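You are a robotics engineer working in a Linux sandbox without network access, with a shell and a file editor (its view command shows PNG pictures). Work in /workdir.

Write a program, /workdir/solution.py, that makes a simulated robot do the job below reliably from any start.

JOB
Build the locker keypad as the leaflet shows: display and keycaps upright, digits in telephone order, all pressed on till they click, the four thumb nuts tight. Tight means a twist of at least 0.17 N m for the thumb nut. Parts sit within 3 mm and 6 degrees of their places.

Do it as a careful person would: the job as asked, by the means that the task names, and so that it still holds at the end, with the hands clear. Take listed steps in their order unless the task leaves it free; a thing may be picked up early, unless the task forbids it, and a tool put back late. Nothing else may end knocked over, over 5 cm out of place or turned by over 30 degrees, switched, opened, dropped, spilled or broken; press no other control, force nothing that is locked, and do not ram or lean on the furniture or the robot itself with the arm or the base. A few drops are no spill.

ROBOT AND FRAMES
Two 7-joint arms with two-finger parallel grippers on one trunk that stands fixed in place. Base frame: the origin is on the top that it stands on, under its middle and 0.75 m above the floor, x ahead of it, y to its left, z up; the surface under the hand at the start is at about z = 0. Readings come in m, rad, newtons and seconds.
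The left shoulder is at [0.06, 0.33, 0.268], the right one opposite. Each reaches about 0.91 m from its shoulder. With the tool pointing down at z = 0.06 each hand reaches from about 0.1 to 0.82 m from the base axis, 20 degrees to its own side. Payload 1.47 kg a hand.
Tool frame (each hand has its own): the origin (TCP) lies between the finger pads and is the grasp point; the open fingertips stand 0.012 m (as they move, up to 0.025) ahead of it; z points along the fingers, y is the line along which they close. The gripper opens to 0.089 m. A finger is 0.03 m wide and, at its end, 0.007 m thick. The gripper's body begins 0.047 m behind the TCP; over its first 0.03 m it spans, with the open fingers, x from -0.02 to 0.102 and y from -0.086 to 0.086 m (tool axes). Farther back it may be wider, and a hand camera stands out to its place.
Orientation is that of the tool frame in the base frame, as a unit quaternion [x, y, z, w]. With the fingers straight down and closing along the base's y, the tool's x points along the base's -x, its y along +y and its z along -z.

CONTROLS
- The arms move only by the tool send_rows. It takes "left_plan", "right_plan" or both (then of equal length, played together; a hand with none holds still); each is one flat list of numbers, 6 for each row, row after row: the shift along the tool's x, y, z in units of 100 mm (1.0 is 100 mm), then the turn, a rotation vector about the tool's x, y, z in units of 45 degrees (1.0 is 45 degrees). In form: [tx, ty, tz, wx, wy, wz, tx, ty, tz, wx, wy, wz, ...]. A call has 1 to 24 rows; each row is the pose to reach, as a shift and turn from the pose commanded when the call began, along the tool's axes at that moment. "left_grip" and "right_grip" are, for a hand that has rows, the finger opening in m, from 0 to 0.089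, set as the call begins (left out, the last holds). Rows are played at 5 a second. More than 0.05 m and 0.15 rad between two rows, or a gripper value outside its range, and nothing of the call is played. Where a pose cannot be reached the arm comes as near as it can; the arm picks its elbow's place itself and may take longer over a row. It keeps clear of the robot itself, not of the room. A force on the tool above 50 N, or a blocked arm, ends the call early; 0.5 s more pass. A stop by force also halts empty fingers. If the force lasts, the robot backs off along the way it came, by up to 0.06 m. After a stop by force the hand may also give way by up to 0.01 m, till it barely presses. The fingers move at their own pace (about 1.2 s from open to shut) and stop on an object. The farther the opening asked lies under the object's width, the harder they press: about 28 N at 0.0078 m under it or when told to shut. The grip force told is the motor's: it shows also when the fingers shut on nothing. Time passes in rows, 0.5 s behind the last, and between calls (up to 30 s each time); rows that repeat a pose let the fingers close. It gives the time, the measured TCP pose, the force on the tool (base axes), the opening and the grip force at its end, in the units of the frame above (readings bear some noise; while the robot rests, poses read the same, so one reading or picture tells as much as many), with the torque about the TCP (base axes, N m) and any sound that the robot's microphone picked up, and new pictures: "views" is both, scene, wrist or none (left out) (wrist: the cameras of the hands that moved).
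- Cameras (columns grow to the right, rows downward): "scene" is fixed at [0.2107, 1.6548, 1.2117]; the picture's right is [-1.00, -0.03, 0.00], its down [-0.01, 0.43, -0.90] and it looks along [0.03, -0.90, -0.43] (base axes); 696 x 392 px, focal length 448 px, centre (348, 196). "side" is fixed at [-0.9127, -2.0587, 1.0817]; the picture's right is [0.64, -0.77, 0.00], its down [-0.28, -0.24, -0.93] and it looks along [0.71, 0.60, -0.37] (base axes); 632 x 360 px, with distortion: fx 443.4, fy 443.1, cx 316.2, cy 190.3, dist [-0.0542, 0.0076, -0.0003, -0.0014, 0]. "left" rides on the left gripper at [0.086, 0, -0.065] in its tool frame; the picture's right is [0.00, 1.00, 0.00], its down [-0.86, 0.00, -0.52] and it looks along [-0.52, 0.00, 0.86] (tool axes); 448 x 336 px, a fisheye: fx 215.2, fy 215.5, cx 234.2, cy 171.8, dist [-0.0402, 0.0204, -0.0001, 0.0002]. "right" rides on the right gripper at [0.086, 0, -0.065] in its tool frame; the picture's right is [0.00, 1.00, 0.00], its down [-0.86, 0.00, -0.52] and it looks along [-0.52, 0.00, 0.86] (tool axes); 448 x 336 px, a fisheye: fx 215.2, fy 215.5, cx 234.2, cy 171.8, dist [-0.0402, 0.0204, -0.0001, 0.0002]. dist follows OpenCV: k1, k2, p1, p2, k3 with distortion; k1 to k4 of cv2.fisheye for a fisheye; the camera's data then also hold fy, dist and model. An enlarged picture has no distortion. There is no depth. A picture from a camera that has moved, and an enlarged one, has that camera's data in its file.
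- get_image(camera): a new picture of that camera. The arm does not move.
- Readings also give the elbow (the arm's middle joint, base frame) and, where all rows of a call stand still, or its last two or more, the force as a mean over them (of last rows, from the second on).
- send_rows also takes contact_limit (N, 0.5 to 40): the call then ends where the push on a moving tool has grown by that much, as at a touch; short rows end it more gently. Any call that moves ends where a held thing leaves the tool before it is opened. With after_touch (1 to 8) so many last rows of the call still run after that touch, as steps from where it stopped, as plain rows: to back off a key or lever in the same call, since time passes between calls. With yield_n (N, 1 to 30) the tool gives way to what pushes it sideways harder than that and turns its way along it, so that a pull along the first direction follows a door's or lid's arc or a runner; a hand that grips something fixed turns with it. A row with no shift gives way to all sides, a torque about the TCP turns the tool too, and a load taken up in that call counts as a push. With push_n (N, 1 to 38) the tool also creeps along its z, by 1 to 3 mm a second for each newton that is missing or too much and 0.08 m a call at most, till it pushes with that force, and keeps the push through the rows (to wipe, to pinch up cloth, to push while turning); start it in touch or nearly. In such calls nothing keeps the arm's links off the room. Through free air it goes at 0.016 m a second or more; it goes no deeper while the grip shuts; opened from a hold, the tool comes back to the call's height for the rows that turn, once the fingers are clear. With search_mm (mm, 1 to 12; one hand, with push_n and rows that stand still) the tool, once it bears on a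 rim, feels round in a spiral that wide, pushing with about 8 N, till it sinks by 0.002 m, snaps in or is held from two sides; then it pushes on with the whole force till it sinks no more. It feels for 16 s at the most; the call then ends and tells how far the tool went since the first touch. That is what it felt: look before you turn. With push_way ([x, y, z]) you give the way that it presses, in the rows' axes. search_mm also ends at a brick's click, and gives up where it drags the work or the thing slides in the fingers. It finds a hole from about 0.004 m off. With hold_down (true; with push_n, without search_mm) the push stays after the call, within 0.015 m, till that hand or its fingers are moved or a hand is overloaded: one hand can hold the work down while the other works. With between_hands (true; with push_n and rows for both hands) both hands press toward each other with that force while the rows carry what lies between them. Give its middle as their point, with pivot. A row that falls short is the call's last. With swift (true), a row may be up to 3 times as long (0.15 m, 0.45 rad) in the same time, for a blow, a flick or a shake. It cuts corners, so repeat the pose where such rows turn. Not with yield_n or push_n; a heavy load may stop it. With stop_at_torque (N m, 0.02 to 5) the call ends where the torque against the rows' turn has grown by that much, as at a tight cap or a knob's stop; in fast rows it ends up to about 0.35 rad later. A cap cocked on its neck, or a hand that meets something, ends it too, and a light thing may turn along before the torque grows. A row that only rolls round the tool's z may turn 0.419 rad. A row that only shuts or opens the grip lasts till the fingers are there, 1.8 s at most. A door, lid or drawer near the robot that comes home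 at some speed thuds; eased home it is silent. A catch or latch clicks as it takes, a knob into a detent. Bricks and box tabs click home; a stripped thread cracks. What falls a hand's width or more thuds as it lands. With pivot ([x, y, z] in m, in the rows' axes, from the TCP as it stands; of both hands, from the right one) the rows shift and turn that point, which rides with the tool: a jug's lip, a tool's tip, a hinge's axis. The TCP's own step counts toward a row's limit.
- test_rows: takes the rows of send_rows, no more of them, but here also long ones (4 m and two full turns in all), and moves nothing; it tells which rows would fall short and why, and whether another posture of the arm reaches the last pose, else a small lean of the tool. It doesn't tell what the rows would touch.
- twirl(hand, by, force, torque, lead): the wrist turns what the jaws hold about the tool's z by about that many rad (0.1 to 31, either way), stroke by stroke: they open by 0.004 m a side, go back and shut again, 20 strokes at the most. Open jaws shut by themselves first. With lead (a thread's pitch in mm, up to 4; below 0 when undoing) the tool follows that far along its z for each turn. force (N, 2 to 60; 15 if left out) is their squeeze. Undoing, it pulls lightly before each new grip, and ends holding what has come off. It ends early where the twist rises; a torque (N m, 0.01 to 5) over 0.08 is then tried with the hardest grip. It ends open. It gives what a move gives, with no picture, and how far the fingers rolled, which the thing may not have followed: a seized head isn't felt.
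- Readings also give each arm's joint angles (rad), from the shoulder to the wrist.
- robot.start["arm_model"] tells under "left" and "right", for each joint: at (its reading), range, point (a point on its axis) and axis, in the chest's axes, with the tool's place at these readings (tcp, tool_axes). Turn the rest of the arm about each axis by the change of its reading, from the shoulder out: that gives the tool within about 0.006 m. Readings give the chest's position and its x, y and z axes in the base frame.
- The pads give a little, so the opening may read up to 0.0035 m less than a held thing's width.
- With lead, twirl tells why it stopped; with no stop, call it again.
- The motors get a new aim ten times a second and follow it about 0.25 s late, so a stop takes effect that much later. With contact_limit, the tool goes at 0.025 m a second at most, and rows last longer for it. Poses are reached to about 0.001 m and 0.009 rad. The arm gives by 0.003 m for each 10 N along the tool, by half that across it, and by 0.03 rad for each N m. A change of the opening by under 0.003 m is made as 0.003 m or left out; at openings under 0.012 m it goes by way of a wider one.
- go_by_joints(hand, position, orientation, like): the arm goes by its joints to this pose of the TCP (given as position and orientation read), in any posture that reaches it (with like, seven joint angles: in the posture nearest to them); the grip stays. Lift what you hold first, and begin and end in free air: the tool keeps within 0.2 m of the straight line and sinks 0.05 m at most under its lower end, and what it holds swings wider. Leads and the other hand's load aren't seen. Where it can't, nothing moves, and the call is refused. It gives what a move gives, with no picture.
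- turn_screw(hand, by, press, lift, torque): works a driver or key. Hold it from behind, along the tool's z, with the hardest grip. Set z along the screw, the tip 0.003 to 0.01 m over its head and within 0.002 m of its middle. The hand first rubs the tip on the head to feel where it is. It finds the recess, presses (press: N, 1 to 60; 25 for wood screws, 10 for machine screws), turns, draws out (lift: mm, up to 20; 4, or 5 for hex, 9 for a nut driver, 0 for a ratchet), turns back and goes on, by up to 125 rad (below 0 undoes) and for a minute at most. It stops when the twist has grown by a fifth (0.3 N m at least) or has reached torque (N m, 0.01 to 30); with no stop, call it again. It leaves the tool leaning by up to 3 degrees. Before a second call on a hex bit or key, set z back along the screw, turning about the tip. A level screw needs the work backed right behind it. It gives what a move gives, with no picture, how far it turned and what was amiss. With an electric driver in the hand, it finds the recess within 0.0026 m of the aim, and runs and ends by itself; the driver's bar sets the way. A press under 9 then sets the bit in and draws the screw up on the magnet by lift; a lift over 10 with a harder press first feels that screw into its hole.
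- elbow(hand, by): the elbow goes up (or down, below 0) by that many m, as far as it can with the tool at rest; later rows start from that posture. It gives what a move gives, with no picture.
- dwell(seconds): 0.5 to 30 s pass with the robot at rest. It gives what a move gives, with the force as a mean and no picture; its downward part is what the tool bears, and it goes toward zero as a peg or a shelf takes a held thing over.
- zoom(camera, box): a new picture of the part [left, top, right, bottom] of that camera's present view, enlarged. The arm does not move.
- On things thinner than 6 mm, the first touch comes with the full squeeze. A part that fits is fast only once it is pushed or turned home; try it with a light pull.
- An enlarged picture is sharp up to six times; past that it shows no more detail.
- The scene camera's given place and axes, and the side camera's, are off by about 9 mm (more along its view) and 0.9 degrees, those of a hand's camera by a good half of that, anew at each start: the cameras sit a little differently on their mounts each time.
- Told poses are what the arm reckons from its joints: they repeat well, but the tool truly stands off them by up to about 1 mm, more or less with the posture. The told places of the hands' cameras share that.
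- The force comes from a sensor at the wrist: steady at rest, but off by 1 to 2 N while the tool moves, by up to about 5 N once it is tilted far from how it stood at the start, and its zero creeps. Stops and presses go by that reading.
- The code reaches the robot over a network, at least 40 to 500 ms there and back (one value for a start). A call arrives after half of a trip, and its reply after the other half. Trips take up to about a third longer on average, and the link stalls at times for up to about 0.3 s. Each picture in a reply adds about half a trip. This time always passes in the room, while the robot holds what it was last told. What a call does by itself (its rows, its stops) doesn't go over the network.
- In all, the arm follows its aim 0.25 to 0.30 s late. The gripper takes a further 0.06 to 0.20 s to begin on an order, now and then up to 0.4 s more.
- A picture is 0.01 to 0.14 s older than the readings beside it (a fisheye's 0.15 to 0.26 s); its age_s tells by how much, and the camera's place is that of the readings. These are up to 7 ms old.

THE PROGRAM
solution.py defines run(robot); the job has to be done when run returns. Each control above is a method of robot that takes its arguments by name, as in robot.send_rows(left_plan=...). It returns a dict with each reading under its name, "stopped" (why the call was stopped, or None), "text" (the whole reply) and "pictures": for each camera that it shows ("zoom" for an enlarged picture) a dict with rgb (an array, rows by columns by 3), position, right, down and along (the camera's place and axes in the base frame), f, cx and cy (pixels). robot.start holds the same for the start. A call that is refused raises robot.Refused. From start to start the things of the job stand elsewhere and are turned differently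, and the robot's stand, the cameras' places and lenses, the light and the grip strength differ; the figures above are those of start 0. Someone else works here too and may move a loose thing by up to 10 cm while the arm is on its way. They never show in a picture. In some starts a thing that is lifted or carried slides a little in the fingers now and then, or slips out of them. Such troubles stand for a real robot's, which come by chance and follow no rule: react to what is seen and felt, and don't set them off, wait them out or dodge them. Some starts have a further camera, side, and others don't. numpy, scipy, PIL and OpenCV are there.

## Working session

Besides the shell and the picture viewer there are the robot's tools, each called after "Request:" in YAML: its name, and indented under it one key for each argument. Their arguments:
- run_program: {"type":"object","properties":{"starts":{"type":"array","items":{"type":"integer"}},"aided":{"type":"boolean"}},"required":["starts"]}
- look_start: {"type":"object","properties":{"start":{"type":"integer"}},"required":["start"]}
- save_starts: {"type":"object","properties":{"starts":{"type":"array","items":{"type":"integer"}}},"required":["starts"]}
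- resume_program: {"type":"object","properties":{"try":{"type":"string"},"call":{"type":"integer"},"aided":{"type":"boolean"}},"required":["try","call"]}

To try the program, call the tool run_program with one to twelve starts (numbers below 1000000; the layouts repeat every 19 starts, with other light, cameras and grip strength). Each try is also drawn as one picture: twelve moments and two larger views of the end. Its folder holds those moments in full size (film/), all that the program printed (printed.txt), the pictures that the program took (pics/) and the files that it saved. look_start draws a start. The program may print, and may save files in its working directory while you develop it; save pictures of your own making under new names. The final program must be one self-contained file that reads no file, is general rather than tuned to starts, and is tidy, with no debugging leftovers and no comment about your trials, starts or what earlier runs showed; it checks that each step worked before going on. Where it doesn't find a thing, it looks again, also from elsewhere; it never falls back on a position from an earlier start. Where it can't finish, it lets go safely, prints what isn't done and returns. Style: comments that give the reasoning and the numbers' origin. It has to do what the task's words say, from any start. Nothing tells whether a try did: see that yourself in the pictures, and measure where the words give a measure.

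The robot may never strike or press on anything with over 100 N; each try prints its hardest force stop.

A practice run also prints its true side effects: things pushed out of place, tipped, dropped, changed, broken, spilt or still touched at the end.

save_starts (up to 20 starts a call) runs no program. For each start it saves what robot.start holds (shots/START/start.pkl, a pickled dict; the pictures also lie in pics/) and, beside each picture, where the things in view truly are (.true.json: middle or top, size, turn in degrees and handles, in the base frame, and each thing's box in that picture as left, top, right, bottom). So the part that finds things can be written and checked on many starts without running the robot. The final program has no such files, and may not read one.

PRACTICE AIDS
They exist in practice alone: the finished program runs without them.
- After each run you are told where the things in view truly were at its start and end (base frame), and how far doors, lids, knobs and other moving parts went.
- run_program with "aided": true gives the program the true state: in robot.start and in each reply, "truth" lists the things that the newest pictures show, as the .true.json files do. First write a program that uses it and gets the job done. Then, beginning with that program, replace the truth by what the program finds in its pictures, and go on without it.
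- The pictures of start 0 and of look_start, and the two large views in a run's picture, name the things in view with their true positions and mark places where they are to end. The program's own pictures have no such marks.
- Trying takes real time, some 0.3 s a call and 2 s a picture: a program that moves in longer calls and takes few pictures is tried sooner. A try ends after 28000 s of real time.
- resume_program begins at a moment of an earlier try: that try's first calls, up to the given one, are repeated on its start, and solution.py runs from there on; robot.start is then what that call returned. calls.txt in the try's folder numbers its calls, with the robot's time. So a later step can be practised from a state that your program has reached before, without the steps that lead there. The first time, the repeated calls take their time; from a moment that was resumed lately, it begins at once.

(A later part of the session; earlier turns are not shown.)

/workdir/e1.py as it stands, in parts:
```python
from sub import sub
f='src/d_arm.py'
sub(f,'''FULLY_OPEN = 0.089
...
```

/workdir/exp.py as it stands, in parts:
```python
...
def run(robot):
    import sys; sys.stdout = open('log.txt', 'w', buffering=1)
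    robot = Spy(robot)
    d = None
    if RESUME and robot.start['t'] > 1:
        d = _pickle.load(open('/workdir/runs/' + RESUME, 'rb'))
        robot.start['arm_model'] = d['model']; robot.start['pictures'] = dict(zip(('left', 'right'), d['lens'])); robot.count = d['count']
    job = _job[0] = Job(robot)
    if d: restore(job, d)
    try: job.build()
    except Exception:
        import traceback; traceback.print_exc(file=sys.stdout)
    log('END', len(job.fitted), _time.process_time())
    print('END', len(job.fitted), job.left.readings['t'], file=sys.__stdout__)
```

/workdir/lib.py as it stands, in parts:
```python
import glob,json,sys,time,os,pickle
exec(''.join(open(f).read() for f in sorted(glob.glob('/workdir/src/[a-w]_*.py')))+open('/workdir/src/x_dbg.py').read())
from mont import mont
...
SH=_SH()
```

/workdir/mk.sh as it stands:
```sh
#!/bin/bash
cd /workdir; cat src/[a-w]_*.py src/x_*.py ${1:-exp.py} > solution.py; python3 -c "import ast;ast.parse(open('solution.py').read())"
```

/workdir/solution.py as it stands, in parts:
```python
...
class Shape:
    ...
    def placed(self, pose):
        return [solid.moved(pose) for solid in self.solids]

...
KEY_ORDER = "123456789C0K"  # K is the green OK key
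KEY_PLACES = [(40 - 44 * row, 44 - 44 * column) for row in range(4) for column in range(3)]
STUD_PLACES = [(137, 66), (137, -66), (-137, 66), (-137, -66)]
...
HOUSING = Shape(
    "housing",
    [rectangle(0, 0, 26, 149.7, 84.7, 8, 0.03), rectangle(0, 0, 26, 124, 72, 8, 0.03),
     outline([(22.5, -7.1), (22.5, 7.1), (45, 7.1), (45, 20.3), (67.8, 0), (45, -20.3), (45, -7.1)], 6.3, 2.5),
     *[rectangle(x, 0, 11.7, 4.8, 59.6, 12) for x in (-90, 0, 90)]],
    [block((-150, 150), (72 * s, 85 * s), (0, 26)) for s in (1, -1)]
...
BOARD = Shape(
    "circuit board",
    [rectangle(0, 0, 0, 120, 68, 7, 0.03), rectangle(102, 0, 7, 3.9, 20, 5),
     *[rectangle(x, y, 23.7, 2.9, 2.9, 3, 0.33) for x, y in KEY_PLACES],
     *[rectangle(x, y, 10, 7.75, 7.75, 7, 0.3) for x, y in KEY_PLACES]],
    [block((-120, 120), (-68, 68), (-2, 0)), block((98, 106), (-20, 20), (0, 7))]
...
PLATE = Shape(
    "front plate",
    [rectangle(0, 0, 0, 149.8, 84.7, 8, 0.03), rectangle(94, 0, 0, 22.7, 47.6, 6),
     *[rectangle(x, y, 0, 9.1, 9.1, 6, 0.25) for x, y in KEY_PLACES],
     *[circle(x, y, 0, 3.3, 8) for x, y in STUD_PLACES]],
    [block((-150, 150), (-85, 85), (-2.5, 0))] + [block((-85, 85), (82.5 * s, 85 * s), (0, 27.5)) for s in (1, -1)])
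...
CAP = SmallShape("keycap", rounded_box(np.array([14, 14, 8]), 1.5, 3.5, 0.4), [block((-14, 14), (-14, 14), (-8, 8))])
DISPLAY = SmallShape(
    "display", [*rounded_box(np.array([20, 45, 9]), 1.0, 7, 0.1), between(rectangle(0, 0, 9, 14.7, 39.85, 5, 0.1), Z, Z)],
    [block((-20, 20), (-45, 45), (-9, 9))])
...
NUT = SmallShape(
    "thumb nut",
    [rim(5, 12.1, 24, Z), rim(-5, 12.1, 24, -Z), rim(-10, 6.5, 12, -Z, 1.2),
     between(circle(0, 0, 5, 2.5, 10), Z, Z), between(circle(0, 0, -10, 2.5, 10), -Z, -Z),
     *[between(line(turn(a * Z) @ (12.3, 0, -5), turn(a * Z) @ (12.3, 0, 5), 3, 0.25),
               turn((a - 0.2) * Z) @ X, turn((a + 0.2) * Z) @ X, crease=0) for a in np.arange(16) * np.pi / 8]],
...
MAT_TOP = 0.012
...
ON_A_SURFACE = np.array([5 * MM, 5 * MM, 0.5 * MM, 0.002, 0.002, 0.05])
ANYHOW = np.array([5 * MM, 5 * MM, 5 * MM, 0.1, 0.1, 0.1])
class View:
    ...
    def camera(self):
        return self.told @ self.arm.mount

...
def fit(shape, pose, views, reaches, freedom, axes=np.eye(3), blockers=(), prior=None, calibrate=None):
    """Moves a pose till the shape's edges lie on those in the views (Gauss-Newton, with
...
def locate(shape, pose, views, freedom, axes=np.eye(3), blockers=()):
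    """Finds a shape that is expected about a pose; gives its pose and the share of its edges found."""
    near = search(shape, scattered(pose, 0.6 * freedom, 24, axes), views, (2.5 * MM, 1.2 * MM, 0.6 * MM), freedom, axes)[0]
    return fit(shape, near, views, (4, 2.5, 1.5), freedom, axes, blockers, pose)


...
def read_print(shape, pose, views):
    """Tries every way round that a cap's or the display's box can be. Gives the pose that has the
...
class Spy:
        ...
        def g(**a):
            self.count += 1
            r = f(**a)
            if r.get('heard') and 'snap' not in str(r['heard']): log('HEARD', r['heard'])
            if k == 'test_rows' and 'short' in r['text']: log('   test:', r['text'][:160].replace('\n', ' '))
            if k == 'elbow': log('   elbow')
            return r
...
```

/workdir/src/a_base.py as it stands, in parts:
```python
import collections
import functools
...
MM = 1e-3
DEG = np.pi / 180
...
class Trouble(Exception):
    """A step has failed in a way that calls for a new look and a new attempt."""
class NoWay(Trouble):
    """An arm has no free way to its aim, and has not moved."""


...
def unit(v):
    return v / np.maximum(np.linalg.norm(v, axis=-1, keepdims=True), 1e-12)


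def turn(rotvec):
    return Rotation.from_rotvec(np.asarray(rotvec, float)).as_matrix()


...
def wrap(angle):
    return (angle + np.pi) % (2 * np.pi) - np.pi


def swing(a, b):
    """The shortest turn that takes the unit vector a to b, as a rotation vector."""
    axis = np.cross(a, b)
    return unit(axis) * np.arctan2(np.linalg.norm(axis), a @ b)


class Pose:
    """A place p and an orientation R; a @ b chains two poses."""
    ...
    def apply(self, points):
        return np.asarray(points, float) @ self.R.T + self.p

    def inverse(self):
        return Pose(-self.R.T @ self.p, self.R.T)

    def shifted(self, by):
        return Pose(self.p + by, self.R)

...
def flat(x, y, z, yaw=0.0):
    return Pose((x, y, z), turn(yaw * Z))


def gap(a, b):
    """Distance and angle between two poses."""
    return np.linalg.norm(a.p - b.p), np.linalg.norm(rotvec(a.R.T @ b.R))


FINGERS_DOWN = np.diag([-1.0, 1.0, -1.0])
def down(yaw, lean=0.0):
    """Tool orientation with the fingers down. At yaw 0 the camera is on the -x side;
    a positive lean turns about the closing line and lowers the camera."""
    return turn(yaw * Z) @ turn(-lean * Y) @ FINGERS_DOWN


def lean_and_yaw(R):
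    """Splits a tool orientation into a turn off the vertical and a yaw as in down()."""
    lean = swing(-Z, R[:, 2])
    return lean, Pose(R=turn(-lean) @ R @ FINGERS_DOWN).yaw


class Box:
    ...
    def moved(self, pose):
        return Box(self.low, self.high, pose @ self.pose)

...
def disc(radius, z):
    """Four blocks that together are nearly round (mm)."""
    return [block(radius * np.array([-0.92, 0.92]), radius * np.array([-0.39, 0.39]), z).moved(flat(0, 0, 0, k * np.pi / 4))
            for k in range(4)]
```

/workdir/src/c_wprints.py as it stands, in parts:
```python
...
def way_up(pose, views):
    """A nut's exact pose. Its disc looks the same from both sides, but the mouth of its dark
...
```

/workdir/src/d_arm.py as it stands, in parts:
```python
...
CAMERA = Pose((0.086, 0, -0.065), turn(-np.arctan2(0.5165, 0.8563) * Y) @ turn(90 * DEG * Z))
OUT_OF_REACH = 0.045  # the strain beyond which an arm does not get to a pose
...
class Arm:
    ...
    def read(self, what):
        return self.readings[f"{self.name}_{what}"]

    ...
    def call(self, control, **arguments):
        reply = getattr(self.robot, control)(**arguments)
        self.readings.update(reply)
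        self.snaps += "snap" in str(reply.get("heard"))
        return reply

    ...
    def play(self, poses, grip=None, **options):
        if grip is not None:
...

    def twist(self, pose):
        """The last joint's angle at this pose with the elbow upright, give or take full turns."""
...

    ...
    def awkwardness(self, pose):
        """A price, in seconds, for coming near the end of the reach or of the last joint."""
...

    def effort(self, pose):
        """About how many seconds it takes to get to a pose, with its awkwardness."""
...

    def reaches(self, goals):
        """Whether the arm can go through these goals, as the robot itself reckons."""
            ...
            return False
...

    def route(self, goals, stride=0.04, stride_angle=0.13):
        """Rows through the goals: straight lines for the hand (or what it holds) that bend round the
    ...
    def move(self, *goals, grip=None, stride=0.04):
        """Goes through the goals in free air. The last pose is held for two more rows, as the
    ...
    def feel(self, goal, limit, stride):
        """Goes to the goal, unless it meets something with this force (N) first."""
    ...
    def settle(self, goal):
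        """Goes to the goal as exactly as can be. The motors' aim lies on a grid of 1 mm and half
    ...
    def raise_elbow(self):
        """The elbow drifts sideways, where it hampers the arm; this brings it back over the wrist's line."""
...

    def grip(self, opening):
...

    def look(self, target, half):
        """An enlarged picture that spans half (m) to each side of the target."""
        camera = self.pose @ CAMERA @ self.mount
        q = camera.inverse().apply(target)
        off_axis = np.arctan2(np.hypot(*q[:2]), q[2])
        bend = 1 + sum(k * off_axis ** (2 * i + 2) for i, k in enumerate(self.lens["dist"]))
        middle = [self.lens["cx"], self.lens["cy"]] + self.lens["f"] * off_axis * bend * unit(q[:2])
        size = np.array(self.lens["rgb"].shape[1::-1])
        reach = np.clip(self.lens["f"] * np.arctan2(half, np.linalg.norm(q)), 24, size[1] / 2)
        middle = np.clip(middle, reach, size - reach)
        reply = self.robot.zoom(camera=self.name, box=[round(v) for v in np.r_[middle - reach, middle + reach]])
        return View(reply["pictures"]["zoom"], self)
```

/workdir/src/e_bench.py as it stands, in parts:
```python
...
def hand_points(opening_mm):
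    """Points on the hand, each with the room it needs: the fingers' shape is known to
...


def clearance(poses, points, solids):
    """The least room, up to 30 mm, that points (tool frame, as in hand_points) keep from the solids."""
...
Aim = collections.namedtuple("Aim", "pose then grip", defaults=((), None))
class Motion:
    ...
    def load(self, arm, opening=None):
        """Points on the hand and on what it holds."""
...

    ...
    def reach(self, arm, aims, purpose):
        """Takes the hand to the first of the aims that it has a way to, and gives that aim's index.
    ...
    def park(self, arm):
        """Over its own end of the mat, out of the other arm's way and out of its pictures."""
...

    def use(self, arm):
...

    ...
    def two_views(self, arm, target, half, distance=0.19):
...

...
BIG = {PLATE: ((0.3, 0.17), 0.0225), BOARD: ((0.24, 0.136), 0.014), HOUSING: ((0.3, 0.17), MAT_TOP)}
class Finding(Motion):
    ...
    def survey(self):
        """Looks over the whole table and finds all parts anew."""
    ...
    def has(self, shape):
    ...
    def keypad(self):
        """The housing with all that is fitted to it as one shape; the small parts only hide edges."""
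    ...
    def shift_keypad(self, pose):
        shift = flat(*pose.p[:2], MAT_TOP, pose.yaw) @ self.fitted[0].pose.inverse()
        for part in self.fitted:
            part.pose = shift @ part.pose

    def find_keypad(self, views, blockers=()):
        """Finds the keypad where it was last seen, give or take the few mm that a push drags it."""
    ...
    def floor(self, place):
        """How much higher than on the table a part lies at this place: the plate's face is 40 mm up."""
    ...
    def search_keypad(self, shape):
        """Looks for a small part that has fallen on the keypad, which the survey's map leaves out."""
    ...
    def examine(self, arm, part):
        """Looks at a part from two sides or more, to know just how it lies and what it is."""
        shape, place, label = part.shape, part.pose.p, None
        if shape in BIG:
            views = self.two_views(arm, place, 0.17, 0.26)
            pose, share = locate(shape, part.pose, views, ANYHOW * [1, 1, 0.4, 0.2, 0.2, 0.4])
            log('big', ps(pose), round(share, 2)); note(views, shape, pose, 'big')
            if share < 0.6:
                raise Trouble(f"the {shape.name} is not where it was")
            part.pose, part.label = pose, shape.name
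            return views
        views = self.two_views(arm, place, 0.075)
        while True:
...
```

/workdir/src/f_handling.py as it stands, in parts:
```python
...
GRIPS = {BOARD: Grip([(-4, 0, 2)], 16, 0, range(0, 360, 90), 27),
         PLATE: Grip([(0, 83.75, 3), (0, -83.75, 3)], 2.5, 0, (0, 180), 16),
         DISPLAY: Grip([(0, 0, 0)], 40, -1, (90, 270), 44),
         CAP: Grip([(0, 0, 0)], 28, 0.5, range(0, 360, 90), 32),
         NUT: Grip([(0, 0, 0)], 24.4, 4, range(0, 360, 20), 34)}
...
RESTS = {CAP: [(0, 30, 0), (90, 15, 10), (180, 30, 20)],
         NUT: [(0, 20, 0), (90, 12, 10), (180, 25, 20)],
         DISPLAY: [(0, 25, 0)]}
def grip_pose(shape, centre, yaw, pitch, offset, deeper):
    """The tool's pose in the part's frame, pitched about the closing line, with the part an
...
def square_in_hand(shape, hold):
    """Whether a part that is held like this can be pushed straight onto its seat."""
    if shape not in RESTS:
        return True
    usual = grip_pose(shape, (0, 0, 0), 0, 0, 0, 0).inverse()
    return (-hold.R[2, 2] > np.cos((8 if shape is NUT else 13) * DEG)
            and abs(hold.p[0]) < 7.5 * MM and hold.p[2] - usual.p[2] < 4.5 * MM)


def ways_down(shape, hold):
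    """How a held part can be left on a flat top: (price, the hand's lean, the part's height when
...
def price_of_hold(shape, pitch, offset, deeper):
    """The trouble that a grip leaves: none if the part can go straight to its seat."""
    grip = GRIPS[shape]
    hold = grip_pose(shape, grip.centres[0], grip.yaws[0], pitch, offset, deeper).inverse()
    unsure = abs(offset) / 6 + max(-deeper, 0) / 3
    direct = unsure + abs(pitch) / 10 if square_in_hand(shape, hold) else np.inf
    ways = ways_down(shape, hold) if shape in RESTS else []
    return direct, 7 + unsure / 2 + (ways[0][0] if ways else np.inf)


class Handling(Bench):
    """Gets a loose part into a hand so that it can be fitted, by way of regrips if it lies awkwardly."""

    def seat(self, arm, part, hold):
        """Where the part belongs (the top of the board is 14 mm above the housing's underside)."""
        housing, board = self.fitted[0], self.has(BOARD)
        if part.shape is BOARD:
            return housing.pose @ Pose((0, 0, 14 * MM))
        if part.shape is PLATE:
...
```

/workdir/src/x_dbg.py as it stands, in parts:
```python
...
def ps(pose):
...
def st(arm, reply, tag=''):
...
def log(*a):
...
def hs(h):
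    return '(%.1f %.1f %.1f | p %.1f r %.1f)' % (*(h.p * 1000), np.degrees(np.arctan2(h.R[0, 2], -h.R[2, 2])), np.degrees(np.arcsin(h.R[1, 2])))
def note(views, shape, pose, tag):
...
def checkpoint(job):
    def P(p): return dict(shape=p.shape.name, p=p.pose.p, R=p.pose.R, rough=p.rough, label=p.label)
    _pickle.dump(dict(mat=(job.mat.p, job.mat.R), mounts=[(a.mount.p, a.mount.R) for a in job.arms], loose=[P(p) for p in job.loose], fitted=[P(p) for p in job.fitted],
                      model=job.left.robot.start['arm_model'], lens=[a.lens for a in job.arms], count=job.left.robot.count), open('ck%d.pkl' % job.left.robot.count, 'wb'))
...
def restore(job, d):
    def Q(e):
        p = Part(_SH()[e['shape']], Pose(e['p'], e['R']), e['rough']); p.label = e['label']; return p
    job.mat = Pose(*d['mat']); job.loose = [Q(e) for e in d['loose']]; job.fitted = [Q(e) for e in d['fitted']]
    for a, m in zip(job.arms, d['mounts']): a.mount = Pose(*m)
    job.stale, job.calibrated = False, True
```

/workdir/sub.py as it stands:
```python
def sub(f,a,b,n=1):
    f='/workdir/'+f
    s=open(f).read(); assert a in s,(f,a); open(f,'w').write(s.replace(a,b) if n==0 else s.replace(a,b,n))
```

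```bash
cd /workdir; cat > e2.py <<'E'
from sub import sub
f='src/e_bench.py'
sub(f,'''        shift = flat(*pose.p[:2], MAT_TOP, pose.yaw) @ self.fitted[0].pose.inverse()
''','''        """Takes the keypad to lie there. Its outline is the same after a half turn, which it cannot have made."""
        last = self.fitted[0].pose
        shift = flat(*pose.p[:2], MAT_TOP, last.yaw + wrap(2 * (pose.yaw - last.yaw)) / 2) @ last.inverse()
''')
f='src/f_handling.py'
s=open(f).read()
s=s[:s.index('class Handling(')]+'''class Handling(Finding):
    """Gets a loose part into a hand so that it can be fitted, by way of regrips if it lies awkwardly."""

    def seat(self, part):
        """Where the part belongs; the heights are those of the parts' origins in the finished keypad."""
        housing, board = self.fitted[0], self.has(BOARD)
        if part.shape in BIG:
            return housing.pose @ Pose((14 if part.shape is BOARD else 28.5) * MM * Z)
        if part.shape is NUT:
            return housing.pose @ Pose(np.r_[part.label, 38.5] * MM)
        if part.shape is DISPLAY:
            return board.pose @ Pose((94 * MM, 0, 9 * MM))
        return board.pose @ Pose(np.r_[KEY_PLACES[KEY_ORDER.index(part.label)], 24.6] * MM)

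    def on_seat(self, part, hold):
        """The tool's pose that has the part on its seat. A nut is put on where the hand's swing begins."""
        seat = self.seat(part)
        if part.shape is NUT:
            seat = flat(*seat.p, part.swing[1] + Pose(R=FINGERS_DOWN @ hold.R).yaw)
        return seat @ hold.inverse()

    def assign(self, arm, part):
        """Settles which arm fits the part: this one, unless the seat is a strain for it. A nut
        gets a bare stud, and the range of yaws that the hand can swing through there."""
        def strain(arm, label):
            part.label = label
            return arm.strain(Pose(self.seat(part).p, FINGERS_DOWN))

        taken = [other.label for other in self.fitted]
        labels = [label for label in (STUD_PLACES if part.shape is NUT else [part.label]) if label and label not in taken]
        # Among studs, the nearest come first. A sign that is on the keypad already was misread.
        options = [(max(strain(fitter, label) - 0.015, 0), fitter is not arm, k, fitter, label)
                   for k, label in enumerate(labels) for fitter in self.arms]
        part.fitter, part.label = min(options)[3:] if options else (arm, None)
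        if part.shape is NUT:
            place, solids = self.seat(part).p + 0.02 * Z, self.solids(part)
            yaws = np.arctan2(*(place - part.fitter.shoulder)[1::-1]) + np.arange(20, 341, 10) * DEG
            runs = ndimage.label([clearance([Pose(place + up * Z, down(yaw)) for up in (0, 0.04)], hand_points(36), solids) > 1.5 * MM
                                  for yaw in yaws])[0]
            if not runs.any():
                raise Trouble("there is no room round a stud")
            part.swing = yaws[runs == np.bincount(runs)[1:].argmax() + 1][[0, -1]]
            log('stud', part.label, part.fitter.name, np.degrees(part.swing))

    def price_of_fitting(self, arm, part, hold):
        """How awkward it is to fit the part held like this; infinite where it cannot be done.
        The fingers' blocks are a little larger than the fingers, so they may overlap a neighbour by 0.7 mm."""
        if part.label is None or arm is not part.fitter or not square_in_hand(part.shape, hold):
            return np.inf
        tool = self.on_seat(part, hold)
        room = clearance([tool, tool.shifted(0.03 * Z)], hand_points(GRIPS[part.shape].release), self.solids(part))
        if room < -0.7 * MM or abs(arm.twist(tool)) > 3.0 or arm.strain(tool) > OUT_OF_REACH:
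            return np.inf
        return 2 * max(0.8 - room / MM, 0) + arm.awkwardness(tool) / 5 * (part.shape is not NUT)

    def grips(self, arm, part):
        """All ways to take the part, the best first: (price, what names the hand's orientation, the tool's
        pose, the hold, whether the part is to go straight to its seat). A part that leans may also be
        taken with the closing line nearer to level; the pads then square it."""
        shape, options = part.shape, []
        small = shape not in BIG
        for centre, yaw in itertools.product(GRIPS[shape].centres, GRIPS[shape].yaws):
            axis = part.pose.R @ down(yaw * DEG)[:, 1]
            for level in (0, 0.5, 1) if abs(axis[2]) > 0.1 else (1,):
                squaring = swing(axis, unit(axis * [1, 1, 1 - level]))
                squared = Pose(part.pose.p, turn(squaring) @ part.pose.R)
                for pitch in range(-180, 180, 10) if small else (0,):
                    tool = squared @ grip_pose(shape, centre, yaw, pitch, 0, 0)
                    if (np.linalg.norm(squaring) > 28 * DEG or abs(axis[2]) > 0.7 or tool.R[2, 2] > -0.3
                            or arm.strain(tool) > OUT_OF_REACH):
                        continue
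                    price = np.linalg.norm(squaring) / (8 * DEG) + 2 * (1 + tool.R[2, 2]) + arm.effort(tool) / 5
                    for shifts in itertools.product((0, 3, -3, 6, -6, 11, -11), (0, 3, -3, -5.5)) if small else [(0, 0)]:
                        options += [(price + more, (level, centre, yaw, pitch), squared, shifts, direct)
                                    for more, direct in zip(price_of_hold(shape, pitch, *shifts), (True, False))
                                    if more < np.inf]
        for price, name, squared, shifts, direct in sorted(options, key=lambda option: option[0]):
            tool = grip_pose(shape, *name[1:], *shifts)
            yield price, name, squared @ tool, tool.inverse(), direct

    def best_grips(self, arm, part):
        """The best few grips that have room round them, each with the hand turned another way:
        (price, the tool's pose, the hold, the opening)."""
        width = round(GRIPS[part.shape].width)
        others = [solid for solid in self.solids(part) if solid.distance(part.pose.p) < 0.35]
        best = {}
        for price, name, tool, hold, direct in self.grips(arm, part):
            prices = sorted(grip[0] for grip in best.values())
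            if len(prices) >= 8 and price > prices[2] or prices and price > prices[0] + 30:
                break
            for opening, cramped in ((width + 16, 0), (width + 9, 0.5)):
                to_beat = best.get(name, [np.inf])[0]
                points = hand_points(opening)
                if price + cramped < to_beat and clearance([tool], points, others) > MM:
                    room = clearance([tool @ Pose(-k * 0.012 * Z) for k in range(5)], points, others + part.solids())
                    total = price + cramped + max(3.5 - room / MM, 0) + (self.price_of_fitting(arm, part, hold) if direct else 0)
                    if room > MM and total < to_beat:
                        best[name] = total, tool, hold, opening * MM
        return sorted(best.values(), key=lambda grip: grip[0])[:8]

    def pick(self, arm, part, views):
        """Takes up a part that has just been examined in these views."""
        shape, grips = part.shape, self.best_grips(arm, part)
        aims = [Aim(tool @ Pose(-0.05 * Z), [tool, tool.shifted(0.055 * Z)], opening) for _, tool, _, opening in grips]
        log('grips', [round(g[0], 1) for g in grips])
        _, tool, hold, _ = grips[self.reach(arm, aims, f"grip the {shape.name}")]
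        log('grip', ps(tool), 'lean', round(np.degrees(np.arccos(np.clip(-tool.R[2, 2], -1, 1)))), 'hold', hs(hold), arm.opening, 'strain', round(arm.strain(tool), 3))
        # A last look from right above, as someone may have moved the part meanwhile.
        view = arm.look(part.pose.p, 0.12 if shape in BIG else 0.06)
        freedom = ON_A_SURFACE if shape in BIG else ANYHOW * np.repeat([0.5, 0.02 if shape is NUT else 0.5], 3)
        pose = locate(part.outline, part.pose, views + [view], freedom)[0]
        still_there = fit(part.outline, pose, [view], (4, 2), ANYHOW * 0.1)[1]
        log('last look', ps(pose), round(still_there, 2)); note([view], part.outline, pose, 'last')
        if still_there < 0.45:
            raise Trouble(f"the {shape.name} is not where it was")
        tool, part.pose = pose @ part.pose.inverse() @ tool, pose
        arm.move(tool @ Pose(-0.022 * Z))
        arm.feel(tool, 4, 4 * MM)
        if gap(arm.pose, tool)[0] > 3 * MM:
            raise Trouble(f"a finger met something on its way to the {shape.name}")
        arm.grip(0)
        log('gripped', arm.opening, (arm.pose.inverse() @ tool).p * 1000)
        self.check_grip(arm, shape)
        # The pads centre the part along the closing line and leave it where it is otherwise.
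        arm.held, arm.hold = part, hold.shifted((arm.pose.inverse() @ tool).p * [1, 0, 1])
        self.loose.remove(part)
        arm.move(arm.pose.shifted(0.01 * Z), arm.pose.shifted(0.055 * Z), stride=0.012)
        self.second_opinion(arm, self.see_hold(arm))

    @staticmethod
    def check_grip(arm, shape):
        """The pads give by up to 3.5 mm, and a nut's knurls or a slight skew add to the width."""
        width = GRIPS[shape].width * MM
        if not max(width - 3.5 * MM, 1.5 * MM) < arm.opening < width + 5 * MM:
            raise Trouble(f"the {shape.name} is not rightly in the fingers")

    def see_hold(self, arm):
        """Measures how the part sits in the fingers now; it can slide along the pads and turn between them."""
        part, expected = arm.held, arm.pose @ arm.hold
        self.check_grip(arm, part.shape)
        view = arm.look(expected.p, 0.13 if part.shape in BIG else 0.06 if part.shape is DISPLAY else 0.032)
        freedom = np.array([3 * MM, MM, 2 * MM, 0.03, 0.04, 0.01] if part.shape in BIG else [5 * MM, MM, 3 * MM, 0.02, 0.2, 0.02])
        pose, share = locate(part.outline, expected, [view], freedom, arm.pose.R)
        if share < 0.65:
            log('   hold?', hs(arm.pose.inverse() @ pose), round(share, 2))
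            wider = locate(part.outline, expected, [view], freedom * [2.5, 1, 3, 1.5, 2, 1.5], arm.pose.R, count=300)
            pose, share = wider if wider[1] > share + 0.05 else (pose, share)
        log('hold', hs(arm.hold), '->', hs(arm.pose.inverse() @ pose), round(share, 2)); note([view], part.outline, pose, 'hold')
        if share < 0.5:
            raise Trouble(f"the {part.shape.name} is not rightly in the fingers")
        arm.hold = arm.pose.inverse() @ pose
        return view

    @staticmethod
    def second_opinion(arm, view):
        """In the fingers a small part is seen from nearer than ever. If it seems to be another
        way up or to bear another sign than was thought, it has to be set down and examined anew."""
        part, pose = arm.held, arm.pose @ arm.hold
        if part.shape is NUT:
            doubt = gap(way_up(pose, [view]), pose)[1] > 90 * DEG
        elif part.shape in BIG or part.label is None:
            doubt = False
        else:
            upright, label, correlation = read_print(part.shape, pose, [view])
            log('   in hand', label, round(correlation, 2))
            doubt = correlation > (0.72 if part.shape is CAP else 0.3) and (label != part.label or gap(upright, pose)[1] > 45 * DEG)
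        if doubt:
            log('DOUBT')
            part.label = None

    def free_spots(self, arms):
        """Places on the mat with room all round, those best that are roomy, near the first arm's
        hand, and at a handy 0.4 m from the arms' columns."""
        spots = self.mat.apply([(x, y, 0.01) for x in np.arange(0.05, 0.32, 0.02) for y in np.arange(-0.41, 0.42, 0.02)])
        room = np.min([solid.distance(spots) for solid in self.solids(floors=False)], 0)
        prices = np.linalg.norm(spots - arms[0].pose.p, axis=1) - 8 * np.minimum(room, 0.07)
        prices += 3 * np.max([abs(np.linalg.norm((spots - arm.shoulder)[:, :2], axis=1) - 0.4) for arm in arms], 0)
        chosen = []
        for k in np.argsort(prices):
            if room[k] > 0.035 and all(np.linalg.norm(spots[k] - other) > 0.06 for other in chosen):
                chosen.append(spots[k])
        return chosen[:5]

    def places_to_leave(self, arm, opening):
        """The best few of (the tool's pose, the drop from there) for leaving the held part: a big
        one where it came from, a small one on a free spot, as upright as the hand can turn it."""
        part, options = arm.held, []
        if part.shape in BIG:
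            return [(part.pose @ arm.hold.inverse(), 0)]
        for (price, lean, height, drop), (rank, spot), yaw in itertools.product(
                ways_down(part.shape, arm.hold), enumerate(self.free_spots([arm, part.fitter])), range(0, 360, 30)):
            R = down(yaw * DEG, lean)
            tool = Pose((*spot[:2], MAT_TOP + height) - R @ arm.hold.p, R)
            if arm.strain(tool) < OUT_OF_REACH:
                options.append((price + rank / 3 + arm.effort(tool) / 5, tool, drop))
        points, solids = self.load(arm, opening), self.solids(floors=False)
        free = ((tool, drop) for _, tool, drop in sorted(options, key=lambda option: option[0])
                if clearance([tool, tool @ Pose(-0.04 * Z)], points, solids) > 6 * MM)
        return list(itertools.islice(free, 8))

    def set_down(self, arm):
        """Leaves the held part on the mat, feeling for the touch."""
        part, opening = arm.held, (GRIPS[arm.held.shape].width + 12) * MM
        places = self.places_to_leave(arm, opening)
        aims = [Aim(tool.shifted(0.035 * Z), [tool]) for tool, _ in places]
        tool, drop = places[self.reach(arm, aims, f"set the {part.shape.name} down")]
        log('set down', ps(tool), 'lean', round(np.degrees(np.arccos(np.clip(-tool.R[2, 2], -1, 1)))), 'part', ps(tool @ arm.hold), 'drop', drop * 1000)
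        if not arm.feel(tool.shifted(5 * MM * Z), 3, 4 * MM)["stopped"]:
            arm.feel(tool.shifted(-MM * Z * (drop == 0)), 2.5, MM)
        part.pose, part.rough, part.label = arm.pose @ arm.hold, part.shape not in BIG, None
        self.loose.append(part)
        arm.release(opening)
        arm.withdraw()
'''
s=s.replace('''    if shape not in RESTS:
        return True''','''    if shape in BIG:
        return True''').replace("ways_down(shape, hold) if shape in RESTS else []","[] if shape in BIG else ways_down(shape, hold)")
open(f,'w').write(s)
sub('src/d_arm.py','''    def look(self''','''    def release(self, opening):
        self.grip(opening)
        self.held, self.hold = None, Pose()

    def withdraw(self):
        """Draws the open fingers away from a part, halfway between straight up and straight back."""
        away = unit(Z - self.pose.R[:, 2])
        self.play(self.route([self.pose.shifted(0.015 * away), self.pose.shifted(0.055 * away)], 0.01))

    def look(self''')
E
python3 e2.py
cat > src/g_job.py <<'E'


# ---------------------------------------------------------------- fitting the parts

# Per part: how far above its seat it first meets something if it is off its place, how far above
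# it it rests at most once it has slid on (mm), and the force that pushes it home (N). Cap and
# display click at about 12 and 18 N; a nut stands on the thread's start.
Fit = collections.namedtuple("Fit", "entry slid force")
FITS = {BOARD: Fit(14, 2.5, 0), DISPLAY: Fit(9, 3, 22), PLATE: Fit(15, 3, 0), NUT: Fit(11, 9, 0), CAP: Fit(7, 2.5, 17)}


class Fitting(Handling):
    """Puts parts on their seats and makes them fast."""

    def install(self, arm, part):
        """Takes a loose part to its seat and lets it go there. While the grip, or the arm, does
        not suit the seat, the part is set down in a better way and taken anew."""
        for _ in range(7):
            views = self.examine(self.use(arm), part)
            self.assign(arm, part)
            self.pick(arm, part, views)
            if self.insert(arm):
                self.fitted.append(part)
                arm.release(GRIPS[part.shape].release * MM)
                return
            self.set_down(arm)
            arm = part.fitter
        raise Trouble(f"the {part.shape.name} could not be gripped so that it fits")

    def aim(self, arm):
        """Holds the part above its seat, a big one a little aside so that the housing shows,
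        and measures both the seat and the part in the hand with the same camera."""
        part, big = arm.held, arm.held.shape in BIG
        tool, seat = self.on_seat(part, arm.hold), self.seat(part).p
        aside = unit((seat - tool.apply(CAMERA.p)) * [1, 1, 0]) * 0.05 * big
        self.reach(arm, [Aim(tool.shifted(aside + (0.05 if big else 0.036) * Z), [tool])], f"the {part.shape.name}'s seat")
        self.see_hold(arm)
        held = part.shape.placed(arm.pose @ arm.hold)
        below = np.r_[arm.pose.apply(CAMERA.p)[:2], seat[2]]
        views = [arm.look((seat + self.fitted[0].pose.p + 2 * below) / 4, 0.14)]
        if not big:
            views.append(arm.look((3 * seat + below) / 4, 0.06))
        self.find_keypad(views, held)
        if part.shape in (CAP, DISPLAY):
            # The board has a millimetre of play in the housing.
            board = self.has(BOARD)
            blockers = held + [solid for other in self.fitted if other is not board for solid in other.solids()]
            freedom = ON_A_SURFACE * [0.15, 0.15, 0.2, 0.2, 0.2, 0.05]
            pose, share = fit(BOARD, board.pose, views[1:], (4, 3, 2), freedom, blockers=blockers)
            log('   board', ps(board.pose.inverse() @ pose), round(share, 2))
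            if share > 0.5:
                board.pose = pose

    def insert(self, arm):
        """Brings the held part home; gives False if it is not, or no longer, held fit for that."""
        part = arm.held
        for _ in range(3):
            if self.price_of_fitting(arm, part, arm.hold) < np.inf:
                self.aim(arm)
            if self.price_of_fitting(arm, part, arm.hold) == np.inf:
                return False
            if self.lower(arm) and self.push_home(arm):
                seat = self.on_seat(part, arm.hold) @ arm.hold
                part.pose = Pose((*(arm.pose @ arm.hold).p[:2], seat.p[2]), seat.R)
                self.check_grip(arm, part.shape)
                return True
            log('AGAIN')
            arm.play(arm.route([arm.pose.shifted(0.035 * Z)], 0.005))
        raise Trouble(f"the {part.shape.name} would not go home")

    def slid_on(self, arm):
        """Whether the held part is down on its seat, by the hand's height."""
        part = arm.held
        log('   rel', ps((self.on_seat(part, arm.hold) @ arm.hold).inverse() @ arm.pose @ arm.hold), arm.read('wrist_force'), arm.snaps)
        return (arm.pose @ arm.hold).p[2] - self.seat(part).p[2] < FITS[part.shape].slid * MM

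    def lower(self, arm):
        """Lowers the part onto its seat, and feels round for the seat if it stops short."""
        tool, entry = self.on_seat(arm.held, arm.hold), FITS[arm.held.shape].entry
        arm.snaps = 0
        arm.move(Pose((*tool.p[:2], arm.pose.p[2]), tool.R), tool.shifted((entry + 10) * MM * Z), stride=0.015)
        arm.settle(tool.shifted((entry + 4) * MM * Z))
        self.slid_on(arm)
        arm.feel(arm.pose.shifted(-(entry + 8) * MM * Z), 5, 1.2 * MM)
        if not self.slid_on(arm):
            arm.play([arm.pose] * 3, push_n=8, search_mm=3)
        if not self.slid_on(arm):
            self.see_hold(arm)  # it may have slid down in the fingers, and be on after all
        return self.slid_on(arm)

    def push_home(self, arm):
        """Presses a cap or the display straight down till it clicks."""
        force = FITS[arm.held.shape].force
        for push in (force, force + 8) if force else ():
            arm.play([arm.pose] * 8, push_n=push, push_way=[float(v) for v in arm.pose.R.T @ -Z])
            self.slid_on(arm)
            if arm.snaps:
                return True
        return not force

    def check_seat(self, part):
        """Measures how the board or the plate lies in the housing."""
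        views = self.two_views(part.fitter, part.pose.p, 0.19, 0.28)
        self.find_keypad(views)
        housing = self.fitted[0]
        if part.shape is BOARD:
            housing.pose = fit(HOUSING, housing.pose, views, (4, 2, 1.5), ON_A_SURFACE, blockers=part.solids())[0]
        part.pose, share = locate(part.shape, part.pose, views, ANYHOW * 0.4, blockers=housing.solids())
        distance, angle = gap(part.pose, self.seat(part))
        log('seated', ps(housing.pose.inverse() @ part.pose), round(share, 2)); note(views, part.shape, part.pose, 'seated')
        if share < 0.5 or distance > 3 * MM or angle > 2 * DEG:
            raise Trouble(f"the {part.shape.name} does not lie in its place")

    @staticmethod
    def roll(nut, yaw, grip, **options):
        """Sets the grip, waits three rows for the fingers, and rolls the hand to a yaw within the
        nut's free swing, by up to 23 degrees a row. Gives the angle rolled and whether it was stopped."""
        arm, middle = nut.fitter, nut.swing.mean()

        def to_go():
            return middle + wrap(lean_and_yaw(arm.pose.R)[1] - middle) - yaw

        angle = to_go()
        count = int(abs(angle) / (23 * DEG)) + 1
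        rows = [float(v) for k in range(-2, count + 1) for v in (0, 0, 0, 0, 0, angle * max(k, 0) / count / (45 * DEG))]
        reply = arm.call("send_rows", **{f"{arm.name}_plan": rows, f"{arm.name}_grip": grip}, **options)
        st(arm, reply, 'roll')
        return angle - to_go(), bool(reply["stopped"])

    def straddle(self, nut):
        """Sets the open fingers round a nut on its stud, at the beginning of a swing that the arm can follow."""
        arm = self.use(nut.fitter)
        if np.linalg.norm(arm.pose.p - nut.pose.p) > 0.035:
            self.reach(arm, [Aim(Pose(nut.pose.p + 0.06 * Z, down(nut.swing[1])), grip=0.036)], "a thumb nut")
            self.find_keypad([arm.look(self.fitted[0].pose.p / 3 + nut.pose.p * 2 / 3, 0.14)])
            arm.settle(Pose(nut.pose.p + 0.045 * Z, down(nut.swing[1])))
            if arm.feel(arm.pose.shifted(-0.025 * Z), 4, 3 * MM)["stopped"]:
                raise Trouble("a finger met something on its way to a thumb nut")
        # The fingertips end 5 mm above the plate, level with the underside of a tight nut's disc.
        place = nut.pose.p + 0.0195 * Z
        arm.settle(Pose(place, down(nut.swing[1])))
        while np.ptp(nut.swing) > 90 * DEG and not arm.reaches([Pose(place, down(yaw)) for yaw in np.linspace(*nut.swing[::-1], 4)]):
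            nut.swing[0] += 30 * DEG

    def tighten(self, nut):
        """Runs the nut down in long strokes (some 38 rad for 5 mm of thread), then tightens it
        with the hardest grip to 0.25 N m, half as much again as it needs."""
        self.straddle(nut)
        arm, (low, high) = nut.fitter, nut.swing
        for _ in range(int(70 / (high - low)) + 1):
            angle, stopped = self.roll(nut, low, 0.02, stop_at_torque=0.1)
            nut.turned += angle
            if arm.opening < 0.0215:
                break
            if stopped:
                self.roll(nut, nut.swing.mean(), 0.034)
                reply = arm.call("twirl", hand=arm.name, by=1.5, force=30, torque=0.25, lead=0.8)
                st(arm, reply, 'twirl'); log('turned', nut.turned)
                if "torque" in str(reply["stopped"]):
                    if nut.turned > 15:
                        return
                    # Tight so soon, it is cocked on the thread: it is turned back for a new start.
                    self.roll(nut, low, 0.034)
                    nut.turned += self.roll(nut, high, 0.017)[0]
            self.roll(nut, high, 0.034)
        self.fitted.remove(nut)
        raise Trouble("a thumb nut does not run down its stud")


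# ---------------------------------------------------------------- the job

# The leaflet's steps after the first, which is to lay the housing down.
STEPS = [(BOARD, 1), (DISPLAY, 1), (PLATE, 1), (NUT, 4), (CAP, 12)]
TRIES = 7  # for one part


class Job(Fitting):
    """Works through the leaflet, and begins anew from a fresh look whenever a step fails."""

    def __init__(self, robot):
        super().__init__(robot)
        self.mishaps = (Trouble, robot.Refused, ValueError)  # numpy raises ValueError where a fit has no solution
        self.stale, self.tried = True, []

    def to_do(self):
        """The steps that are left: (shape, how many)."""
        left = [(shape, count - sum(part.done for part in self.fitted if part.shape is shape)) for shape, count in STEPS]
        return [step for step in left if step[1]]

    def choose(self, shape):
        """The next part and the arm to take it. One that has fallen on the keypad is in the way and
        comes first, then those in the open. One that gave trouble comes last, and for a change to the other arm."""
        def tries(part):
            return sum(np.linalg.norm((part.pose.p - place)[:2]) < 0.02 for place in self.tried)

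        parts = [part for part in self.loose if part.shape is shape]
        if not parts:
            raise Trouble(f"no loose {shape.name} is to be seen")
        part = min(parts, key=lambda part: (tries(part), -self.floor(part.pose.p), abs(part.pose.p[0] - 0.36)))
        near, far = sorted(self.arms, key=lambda arm: np.linalg.norm(part.pose.p - arm.shoulder))
        arm = far if tries(part) % 3 == 2 and far.strain(Pose(part.pose.p, FINGERS_DOWN)) < OUT_OF_REACH else near
        self.tried.append(part.pose.p)
        log('=====', shape.name, arm.name, ps(part.pose))
        return arm, part

    def advance(self, shape, count):
        """Gets one more of the count parts of this shape done."""
        if self.stale:
            self.recover()
            self.survey()
            if shape not in BIG and sum(part.shape is shape for part in self.loose + self.fitted if not part.done) < count:
                self.search_keypad(shape)
            log('survey', ps(self.mat), [(p.shape.name[0], (p.pose.p[:2] * 1000).round().tolist()) for p in self.loose + self.fitted[:1]])
            self.stale = False
        if self.fitted[-1].done:
            self.install(*self.choose(shape))
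        part = self.fitted[-1]
        if shape is NUT:
            self.tighten(part)
        part.fitter.withdraw()
        if shape in BIG:
            self.check_seat(part)
        part.done = True

    def recover(self):
        """Brings the hands clear and empty, wherever a mishap has left them."""
        if self.fitted and self.fitted[-1].shape in BIG and not self.fitted[-1].done:
            self.fallen = self.fitted.pop().pose
        for arm in self.arms:
            if arm.held:
                arm.grip(0)
            if arm.held and arm.opening < 1.5 * MM:
                self.fallen = arm.pose @ arm.hold if arm.held.shape in BIG else None
                arm.release(0.02)
            if arm.pose.p[2] < 0.13:
                if not arm.held:
                    arm.grip(min(arm.opening + 6 * MM, 0.088))
                    arm.withdraw()
                arm.play(arm.route([Pose((*arm.pose.p[:2], 0.15), arm.pose.R)], 0.012))
            arm.raise_elbow()
            if arm.held:
                self.set_down(arm)

    def build(self):
        failures = 0
        while self.to_do() and failures < TRIES:
            try:
                self.advance(*self.to_do()[0])
                failures = 0
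                checkpoint(self)
            except self.mishaps as mishap:
                log("TROUBLE", mishap, __import__('traceback').format_exc() if isinstance(mishap, ValueError) else '')
                print(f"Looking anew, as {mishap}.")
                self.stale, failures = True, failures + 1

    def stand_clear(self):
        """Leaves the hands empty and away from the keypad, whatever came before."""
        if self.stale:
            with contextlib.suppress(*self.mishaps):
                self.recover()
        for arm in self.arms:
            with contextlib.suppress(*self.mishaps):
                if arm.held:
                    arm.feel(Pose((*arm.pose.p[:2], 0), arm.pose.R), 3, 4 * MM)
                    arm.release(arm.opening + 8 * MM)
                    arm.withdraw()
                if self.mat:
                    self.park(arm)


def run(robot):
    job = Job(robot)
    job.build()
    job.stand_clear()
    undone = ", ".join(f"{count} x {shape.name}" for shape, count in job.to_do())
    print(f"Not fitted or not made fast: {undone}." if undone else "The keypad is built.")
E
sed -i 's/^import collections$/import collections\nimport contextlib/' src/a_base.py
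python3 - <<'E'
from sub import sub
sub('src/x_dbg.py','''label=p.label)
''','''label=p.label, done=p.done)
''')
sub('src/x_dbg.py',"p.label = e['label']; return p","p.label = e['label']; p.done = e.get('done', True); return p")
sub('src/x_dbg.py',"job.stale, job.calibrated = False, True","job.stale = False")
sub('src/x_dbg.py',"np.arcsin(h.R[1, 2])","np.arcsin(np.clip(h.R[1, 2], -1, 1))")
sub('exp.py',"    try: job.build()\n","    try: job.build(); job.stand_clear()\n")
sub('exp.py',"print('END', len(job.fitted),","print('END', [(s.name, n) for s, n in job.to_do()],")
sub('src/a_base.py','"""An arm has no free way to its aim, and has not moved."""','"""An arm has no free way to its aim."""')
E
./mk.sh; python3 -m pyflakes solution.py 2>/dev/null | head
```

```text
(no output)
```

```bash
cd /workdir; cat > e3.py <<'E'
from sub import sub
f='src/f_handling.py'
sub(f,'''    def seat(self, part):
        """Where the part belongs; the heights are those of the parts' origins in the finished keypad."""
        housing, board = self.fitted[0], self.has(BOARD)
''','''    def seat(self, part, label=None):
        """Where the part belongs; the heights are those of the parts' origins in the finished keypad."""
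        housing, board, label = self.fitted[0], self.has(BOARD), label or part.label
''')
sub(f,"np.r_[part.label, 38.5]","np.r_[label, 38.5]")
sub(f,"KEY_ORDER.index(part.label)","KEY_ORDER.index(label)")
s=open(f).read()
a=s.index('        def strain(arm, label):'); b=s.index('        part.fitter, part.label = min(options)')
s=s[:a]+'''        taken = [other.label for other in self.fitted]  # a cap whose sign is among these was misread
        labels = [label for label in (STUD_PLACES if part.shape is NUT else [part.label]) if label and label not in taken]
        options = [(max(fitter.strain(Pose(self.seat(part, label).p, FINGERS_DOWN)), 0.015), fitter is not arm, k, fitter, label)
                   for k, label in enumerate(labels) for fitter in self.arms]
'''+s[b:]
open(f,'w').write(s)
sub('src/g_job.py',"nut.pose.p) > 0.035:","nut.pose.p) > 0.04:")
E
python3 e3.py; ./mk.sh; free -m; cat > t27.py <<'E'
from lib import *
import builtins
out=[]
log=lambda *a: out.append(a)
for run in sorted(glob.glob('runs/03[01]_*')):
    for f in sorted(glob.glob(run+'/v*_hold.pkl')):
        n=f.split('/')[-1][1:4]
        name,p,R=pickle.load(open(f'{run}/p{n}.pkl','rb'))
        v=load(f); pose=Pose(p,R); out.clear()
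        if name=='thumb nut':
            w=way_up(pose,[v]); print(run[5:],n,'nut tilt',round(pose.tilt/DEG),'FLIP' if gap(w,pose)[1]>1.5 else 'same',out[0][1:])
        elif name in('keycap','display'):
            u,l,c=read_print(SH[name],pose,[v])
            if name=='display' or c<0.8 or gap(u,pose)[1]>0.5: print(run[5:],n,name,l,round(c,2),round(gap(u,pose)[1]/DEG),'tilt',round(pose.tilt/DEG))
E
python3 t27.py 2>&1 | sed 's/np.float64//g' | cut -c1-110
```

```text
               total        used        free      shared  buff/cache   available
Mem:            3984         323        3705          13         159        3661
Swap:              0           0           0
031_start38 021 display display 0.68 0 tilt 0
031_start38 022 display display 0.57 0 tilt 1
    way up [(1.86), (0.54)] [(0.9), (0.65)]
Traceback (most recent call last):
  File "/workdir/t27.py", line 11, in <module>
    w=way_up(pose,[v]); print(run[5:],n,'nut tilt',round(pose.tilt/DEG),'FLIP' if gap(w,pose)[1]>1.5 else 'sam
                                                                                                              
IndexError: list index out of range
```

```bash
cd /workdir; sed -i 's/^log=lambda.*/import lib; lib.log=lambda *a: out.append(a)/' t27.py; python3 t27.py 2>&1 | sed 's/np.float64//g; s/[()]//g' | cut -c1-110
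```

```text
031_start38 021 display display 0.68 0 tilt 0
031_start38 022 display display 0.57 0 tilt 1
031_start38 037 nut tilt 4 same [1.86, 0.54], [0.9, 0.65]
031_start38 038 nut tilt 0 same [1.55, 0.56], [0.9, 0.65]
031_start38 044 nut tilt 4 same [2.09, 0.6], [0.94, 0.6]
031_start38 045 nut tilt 1 same [1.75, 0.56], [0.9, 0.56]
031_start42 021 display display 0.65 0 tilt 0
031_start42 022 display display 0.64 0 tilt 0
031_start42 070 nut tilt 5 same [1.5, 0.66], [0.84, 0.7]
031_start42 071 nut tilt 1 same [1.68, 0.83], [0.9, 0.81]
031_start42 077 nut tilt 4 same [1.45, 0.8], [0.94, 0.74]
031_start42 081 nut tilt 6 same [1.23, 0.72], [0.91, 0.74]
031_start42 082 nut tilt 4 same [1.42, 0.74], [0.97, 0.83]
031_start43 021 display display 0.69 0 tilt 0
031_start43 022 display display 0.63 0 tilt 0
031_start43 037 nut tilt 7 same [1.97, 0.67], [0.84, 0.7]
031_start43 038 nut tilt 0 same [1.88, 0.69], [0.9, 0.71]
031_start43 044 nut tilt 93 same [1.66, 0.69], [0.91, 0.83]
031_start43 059 nut tilt 5 same [1.53, 0.69], [0.79, 0.66]
031_start43 063 nut tilt 7 same [1.67, 0.75], [0.9, 0.79]
031_start43 064 nut tilt 0 same [1.94, 0.61], [0.94, 0.64]
031_start43 070 nut tilt 4 same [1.47, 0.7], [0.97, 0.74]
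031_start43 071 nut tilt 0 same [2.07, 0.64], [0.9, 0.77]
031_start43 077 nut tilt 6 same [2.08, 0.76], [0.87, 0.78]
031_start43 078 nut tilt 0 same [1.85, 0.76], [0.83, 0.79]
031_start43 098 keycap 2 0.68 0 tilt 19
031_start43 099 keycap 2 0.72 0 tilt 5
031_start47 021 display display 0.66 0 tilt 0
031_start47 022 display display 0.58 0 tilt 0
031_start47 037 nut tilt 5 same [1.71, 0.47], [0.83, 0.6]
031_start47 038 nut tilt 1 same [1.82, 0.57], [0.9, 0.67]
031_start47 064 nut tilt 5 same [1.98, 0.5], [0.94, 0.7]
031_start47 076 nut tilt 5 same [1.46, 0.54], [0.83, 0.63]
031_start47 077 nut tilt 1 same [1.74, 0.55], [0.9, 0.71]
031_start47 083 nut tilt 55 same [1.37, 0.57], [0.8, 0.69]
031_start47 095 nut tilt 1 same [1.36, 0.65], [0.78, 0.62]
031_start47 099 nut tilt 5 same [1.52, 0.64], [0.9, 0.74]
031_start47 100 nut tilt 2 same [1.66, 0.68], [0.73, 0.74]
031_start47 106 nut tilt 5 same [1.44, 0.57], [0.93, 0.71]
031_start47 107 nut tilt 1 same [1.95, 0.58], [0.8, 0.76]
031_start47 114 keycap 0 0.8 0 tilt 1
031_start47 149 keycap C 0.73 0 tilt 1
031_start47 167 keycap 1 0.7 0 tilt 17
031_start47 184 keycap 2 0.76 0 tilt 1
031_start47 198 keycap 1 0.77 0 tilt 1
031_start47 204 keycap 6 0.78 0 tilt 1
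031_start47 216 keycap 8 0.8 0 tilt 1
031_start50 021 display display 0.68 0 tilt 11
031_start50 022 display display 0.62 0 tilt 3
031_start54 032 display display 0.69 0 tilt 0
031_start54 033 display display 0.68 0 tilt 0
031_start54 048 nut tilt 4 same [2.14, 0.54], [0.74, 0.58]
031_start54 049 nut tilt 1 same [1.78, 0.71], [0.76, 0.73]
031_start54 055 nut tilt 2 FLIP [0.22, 2.22], [0.78, 0.94]
031_start54 059 nut tilt 1 FLIP [0.51, 1.84], [0.78, 0.94]
031_start54 063 nut tilt 1 FLIP [0.29, 1.9], [0.83, 0.87]
031_start54 067 nut tilt 5 FLIP [0.72, 1.25], [0.8, 0.72]
031_start54 068 nut tilt 6 FLIP [0.53, 1.82], [0.83, 0.94]
031_start54 082 nut tilt 5 same [1.61, 0.68], [0.94, 0.7]
031_start54 083 nut tilt 1 same [1.66, 0.66], [0.84, 0.67]
031_start54 097 nut tilt 5 same [2.11, 0.57], [0.91, 0.75]
031_start54 109 nut tilt 5 same [1.53, 0.4], [0.87, 0.49]
```

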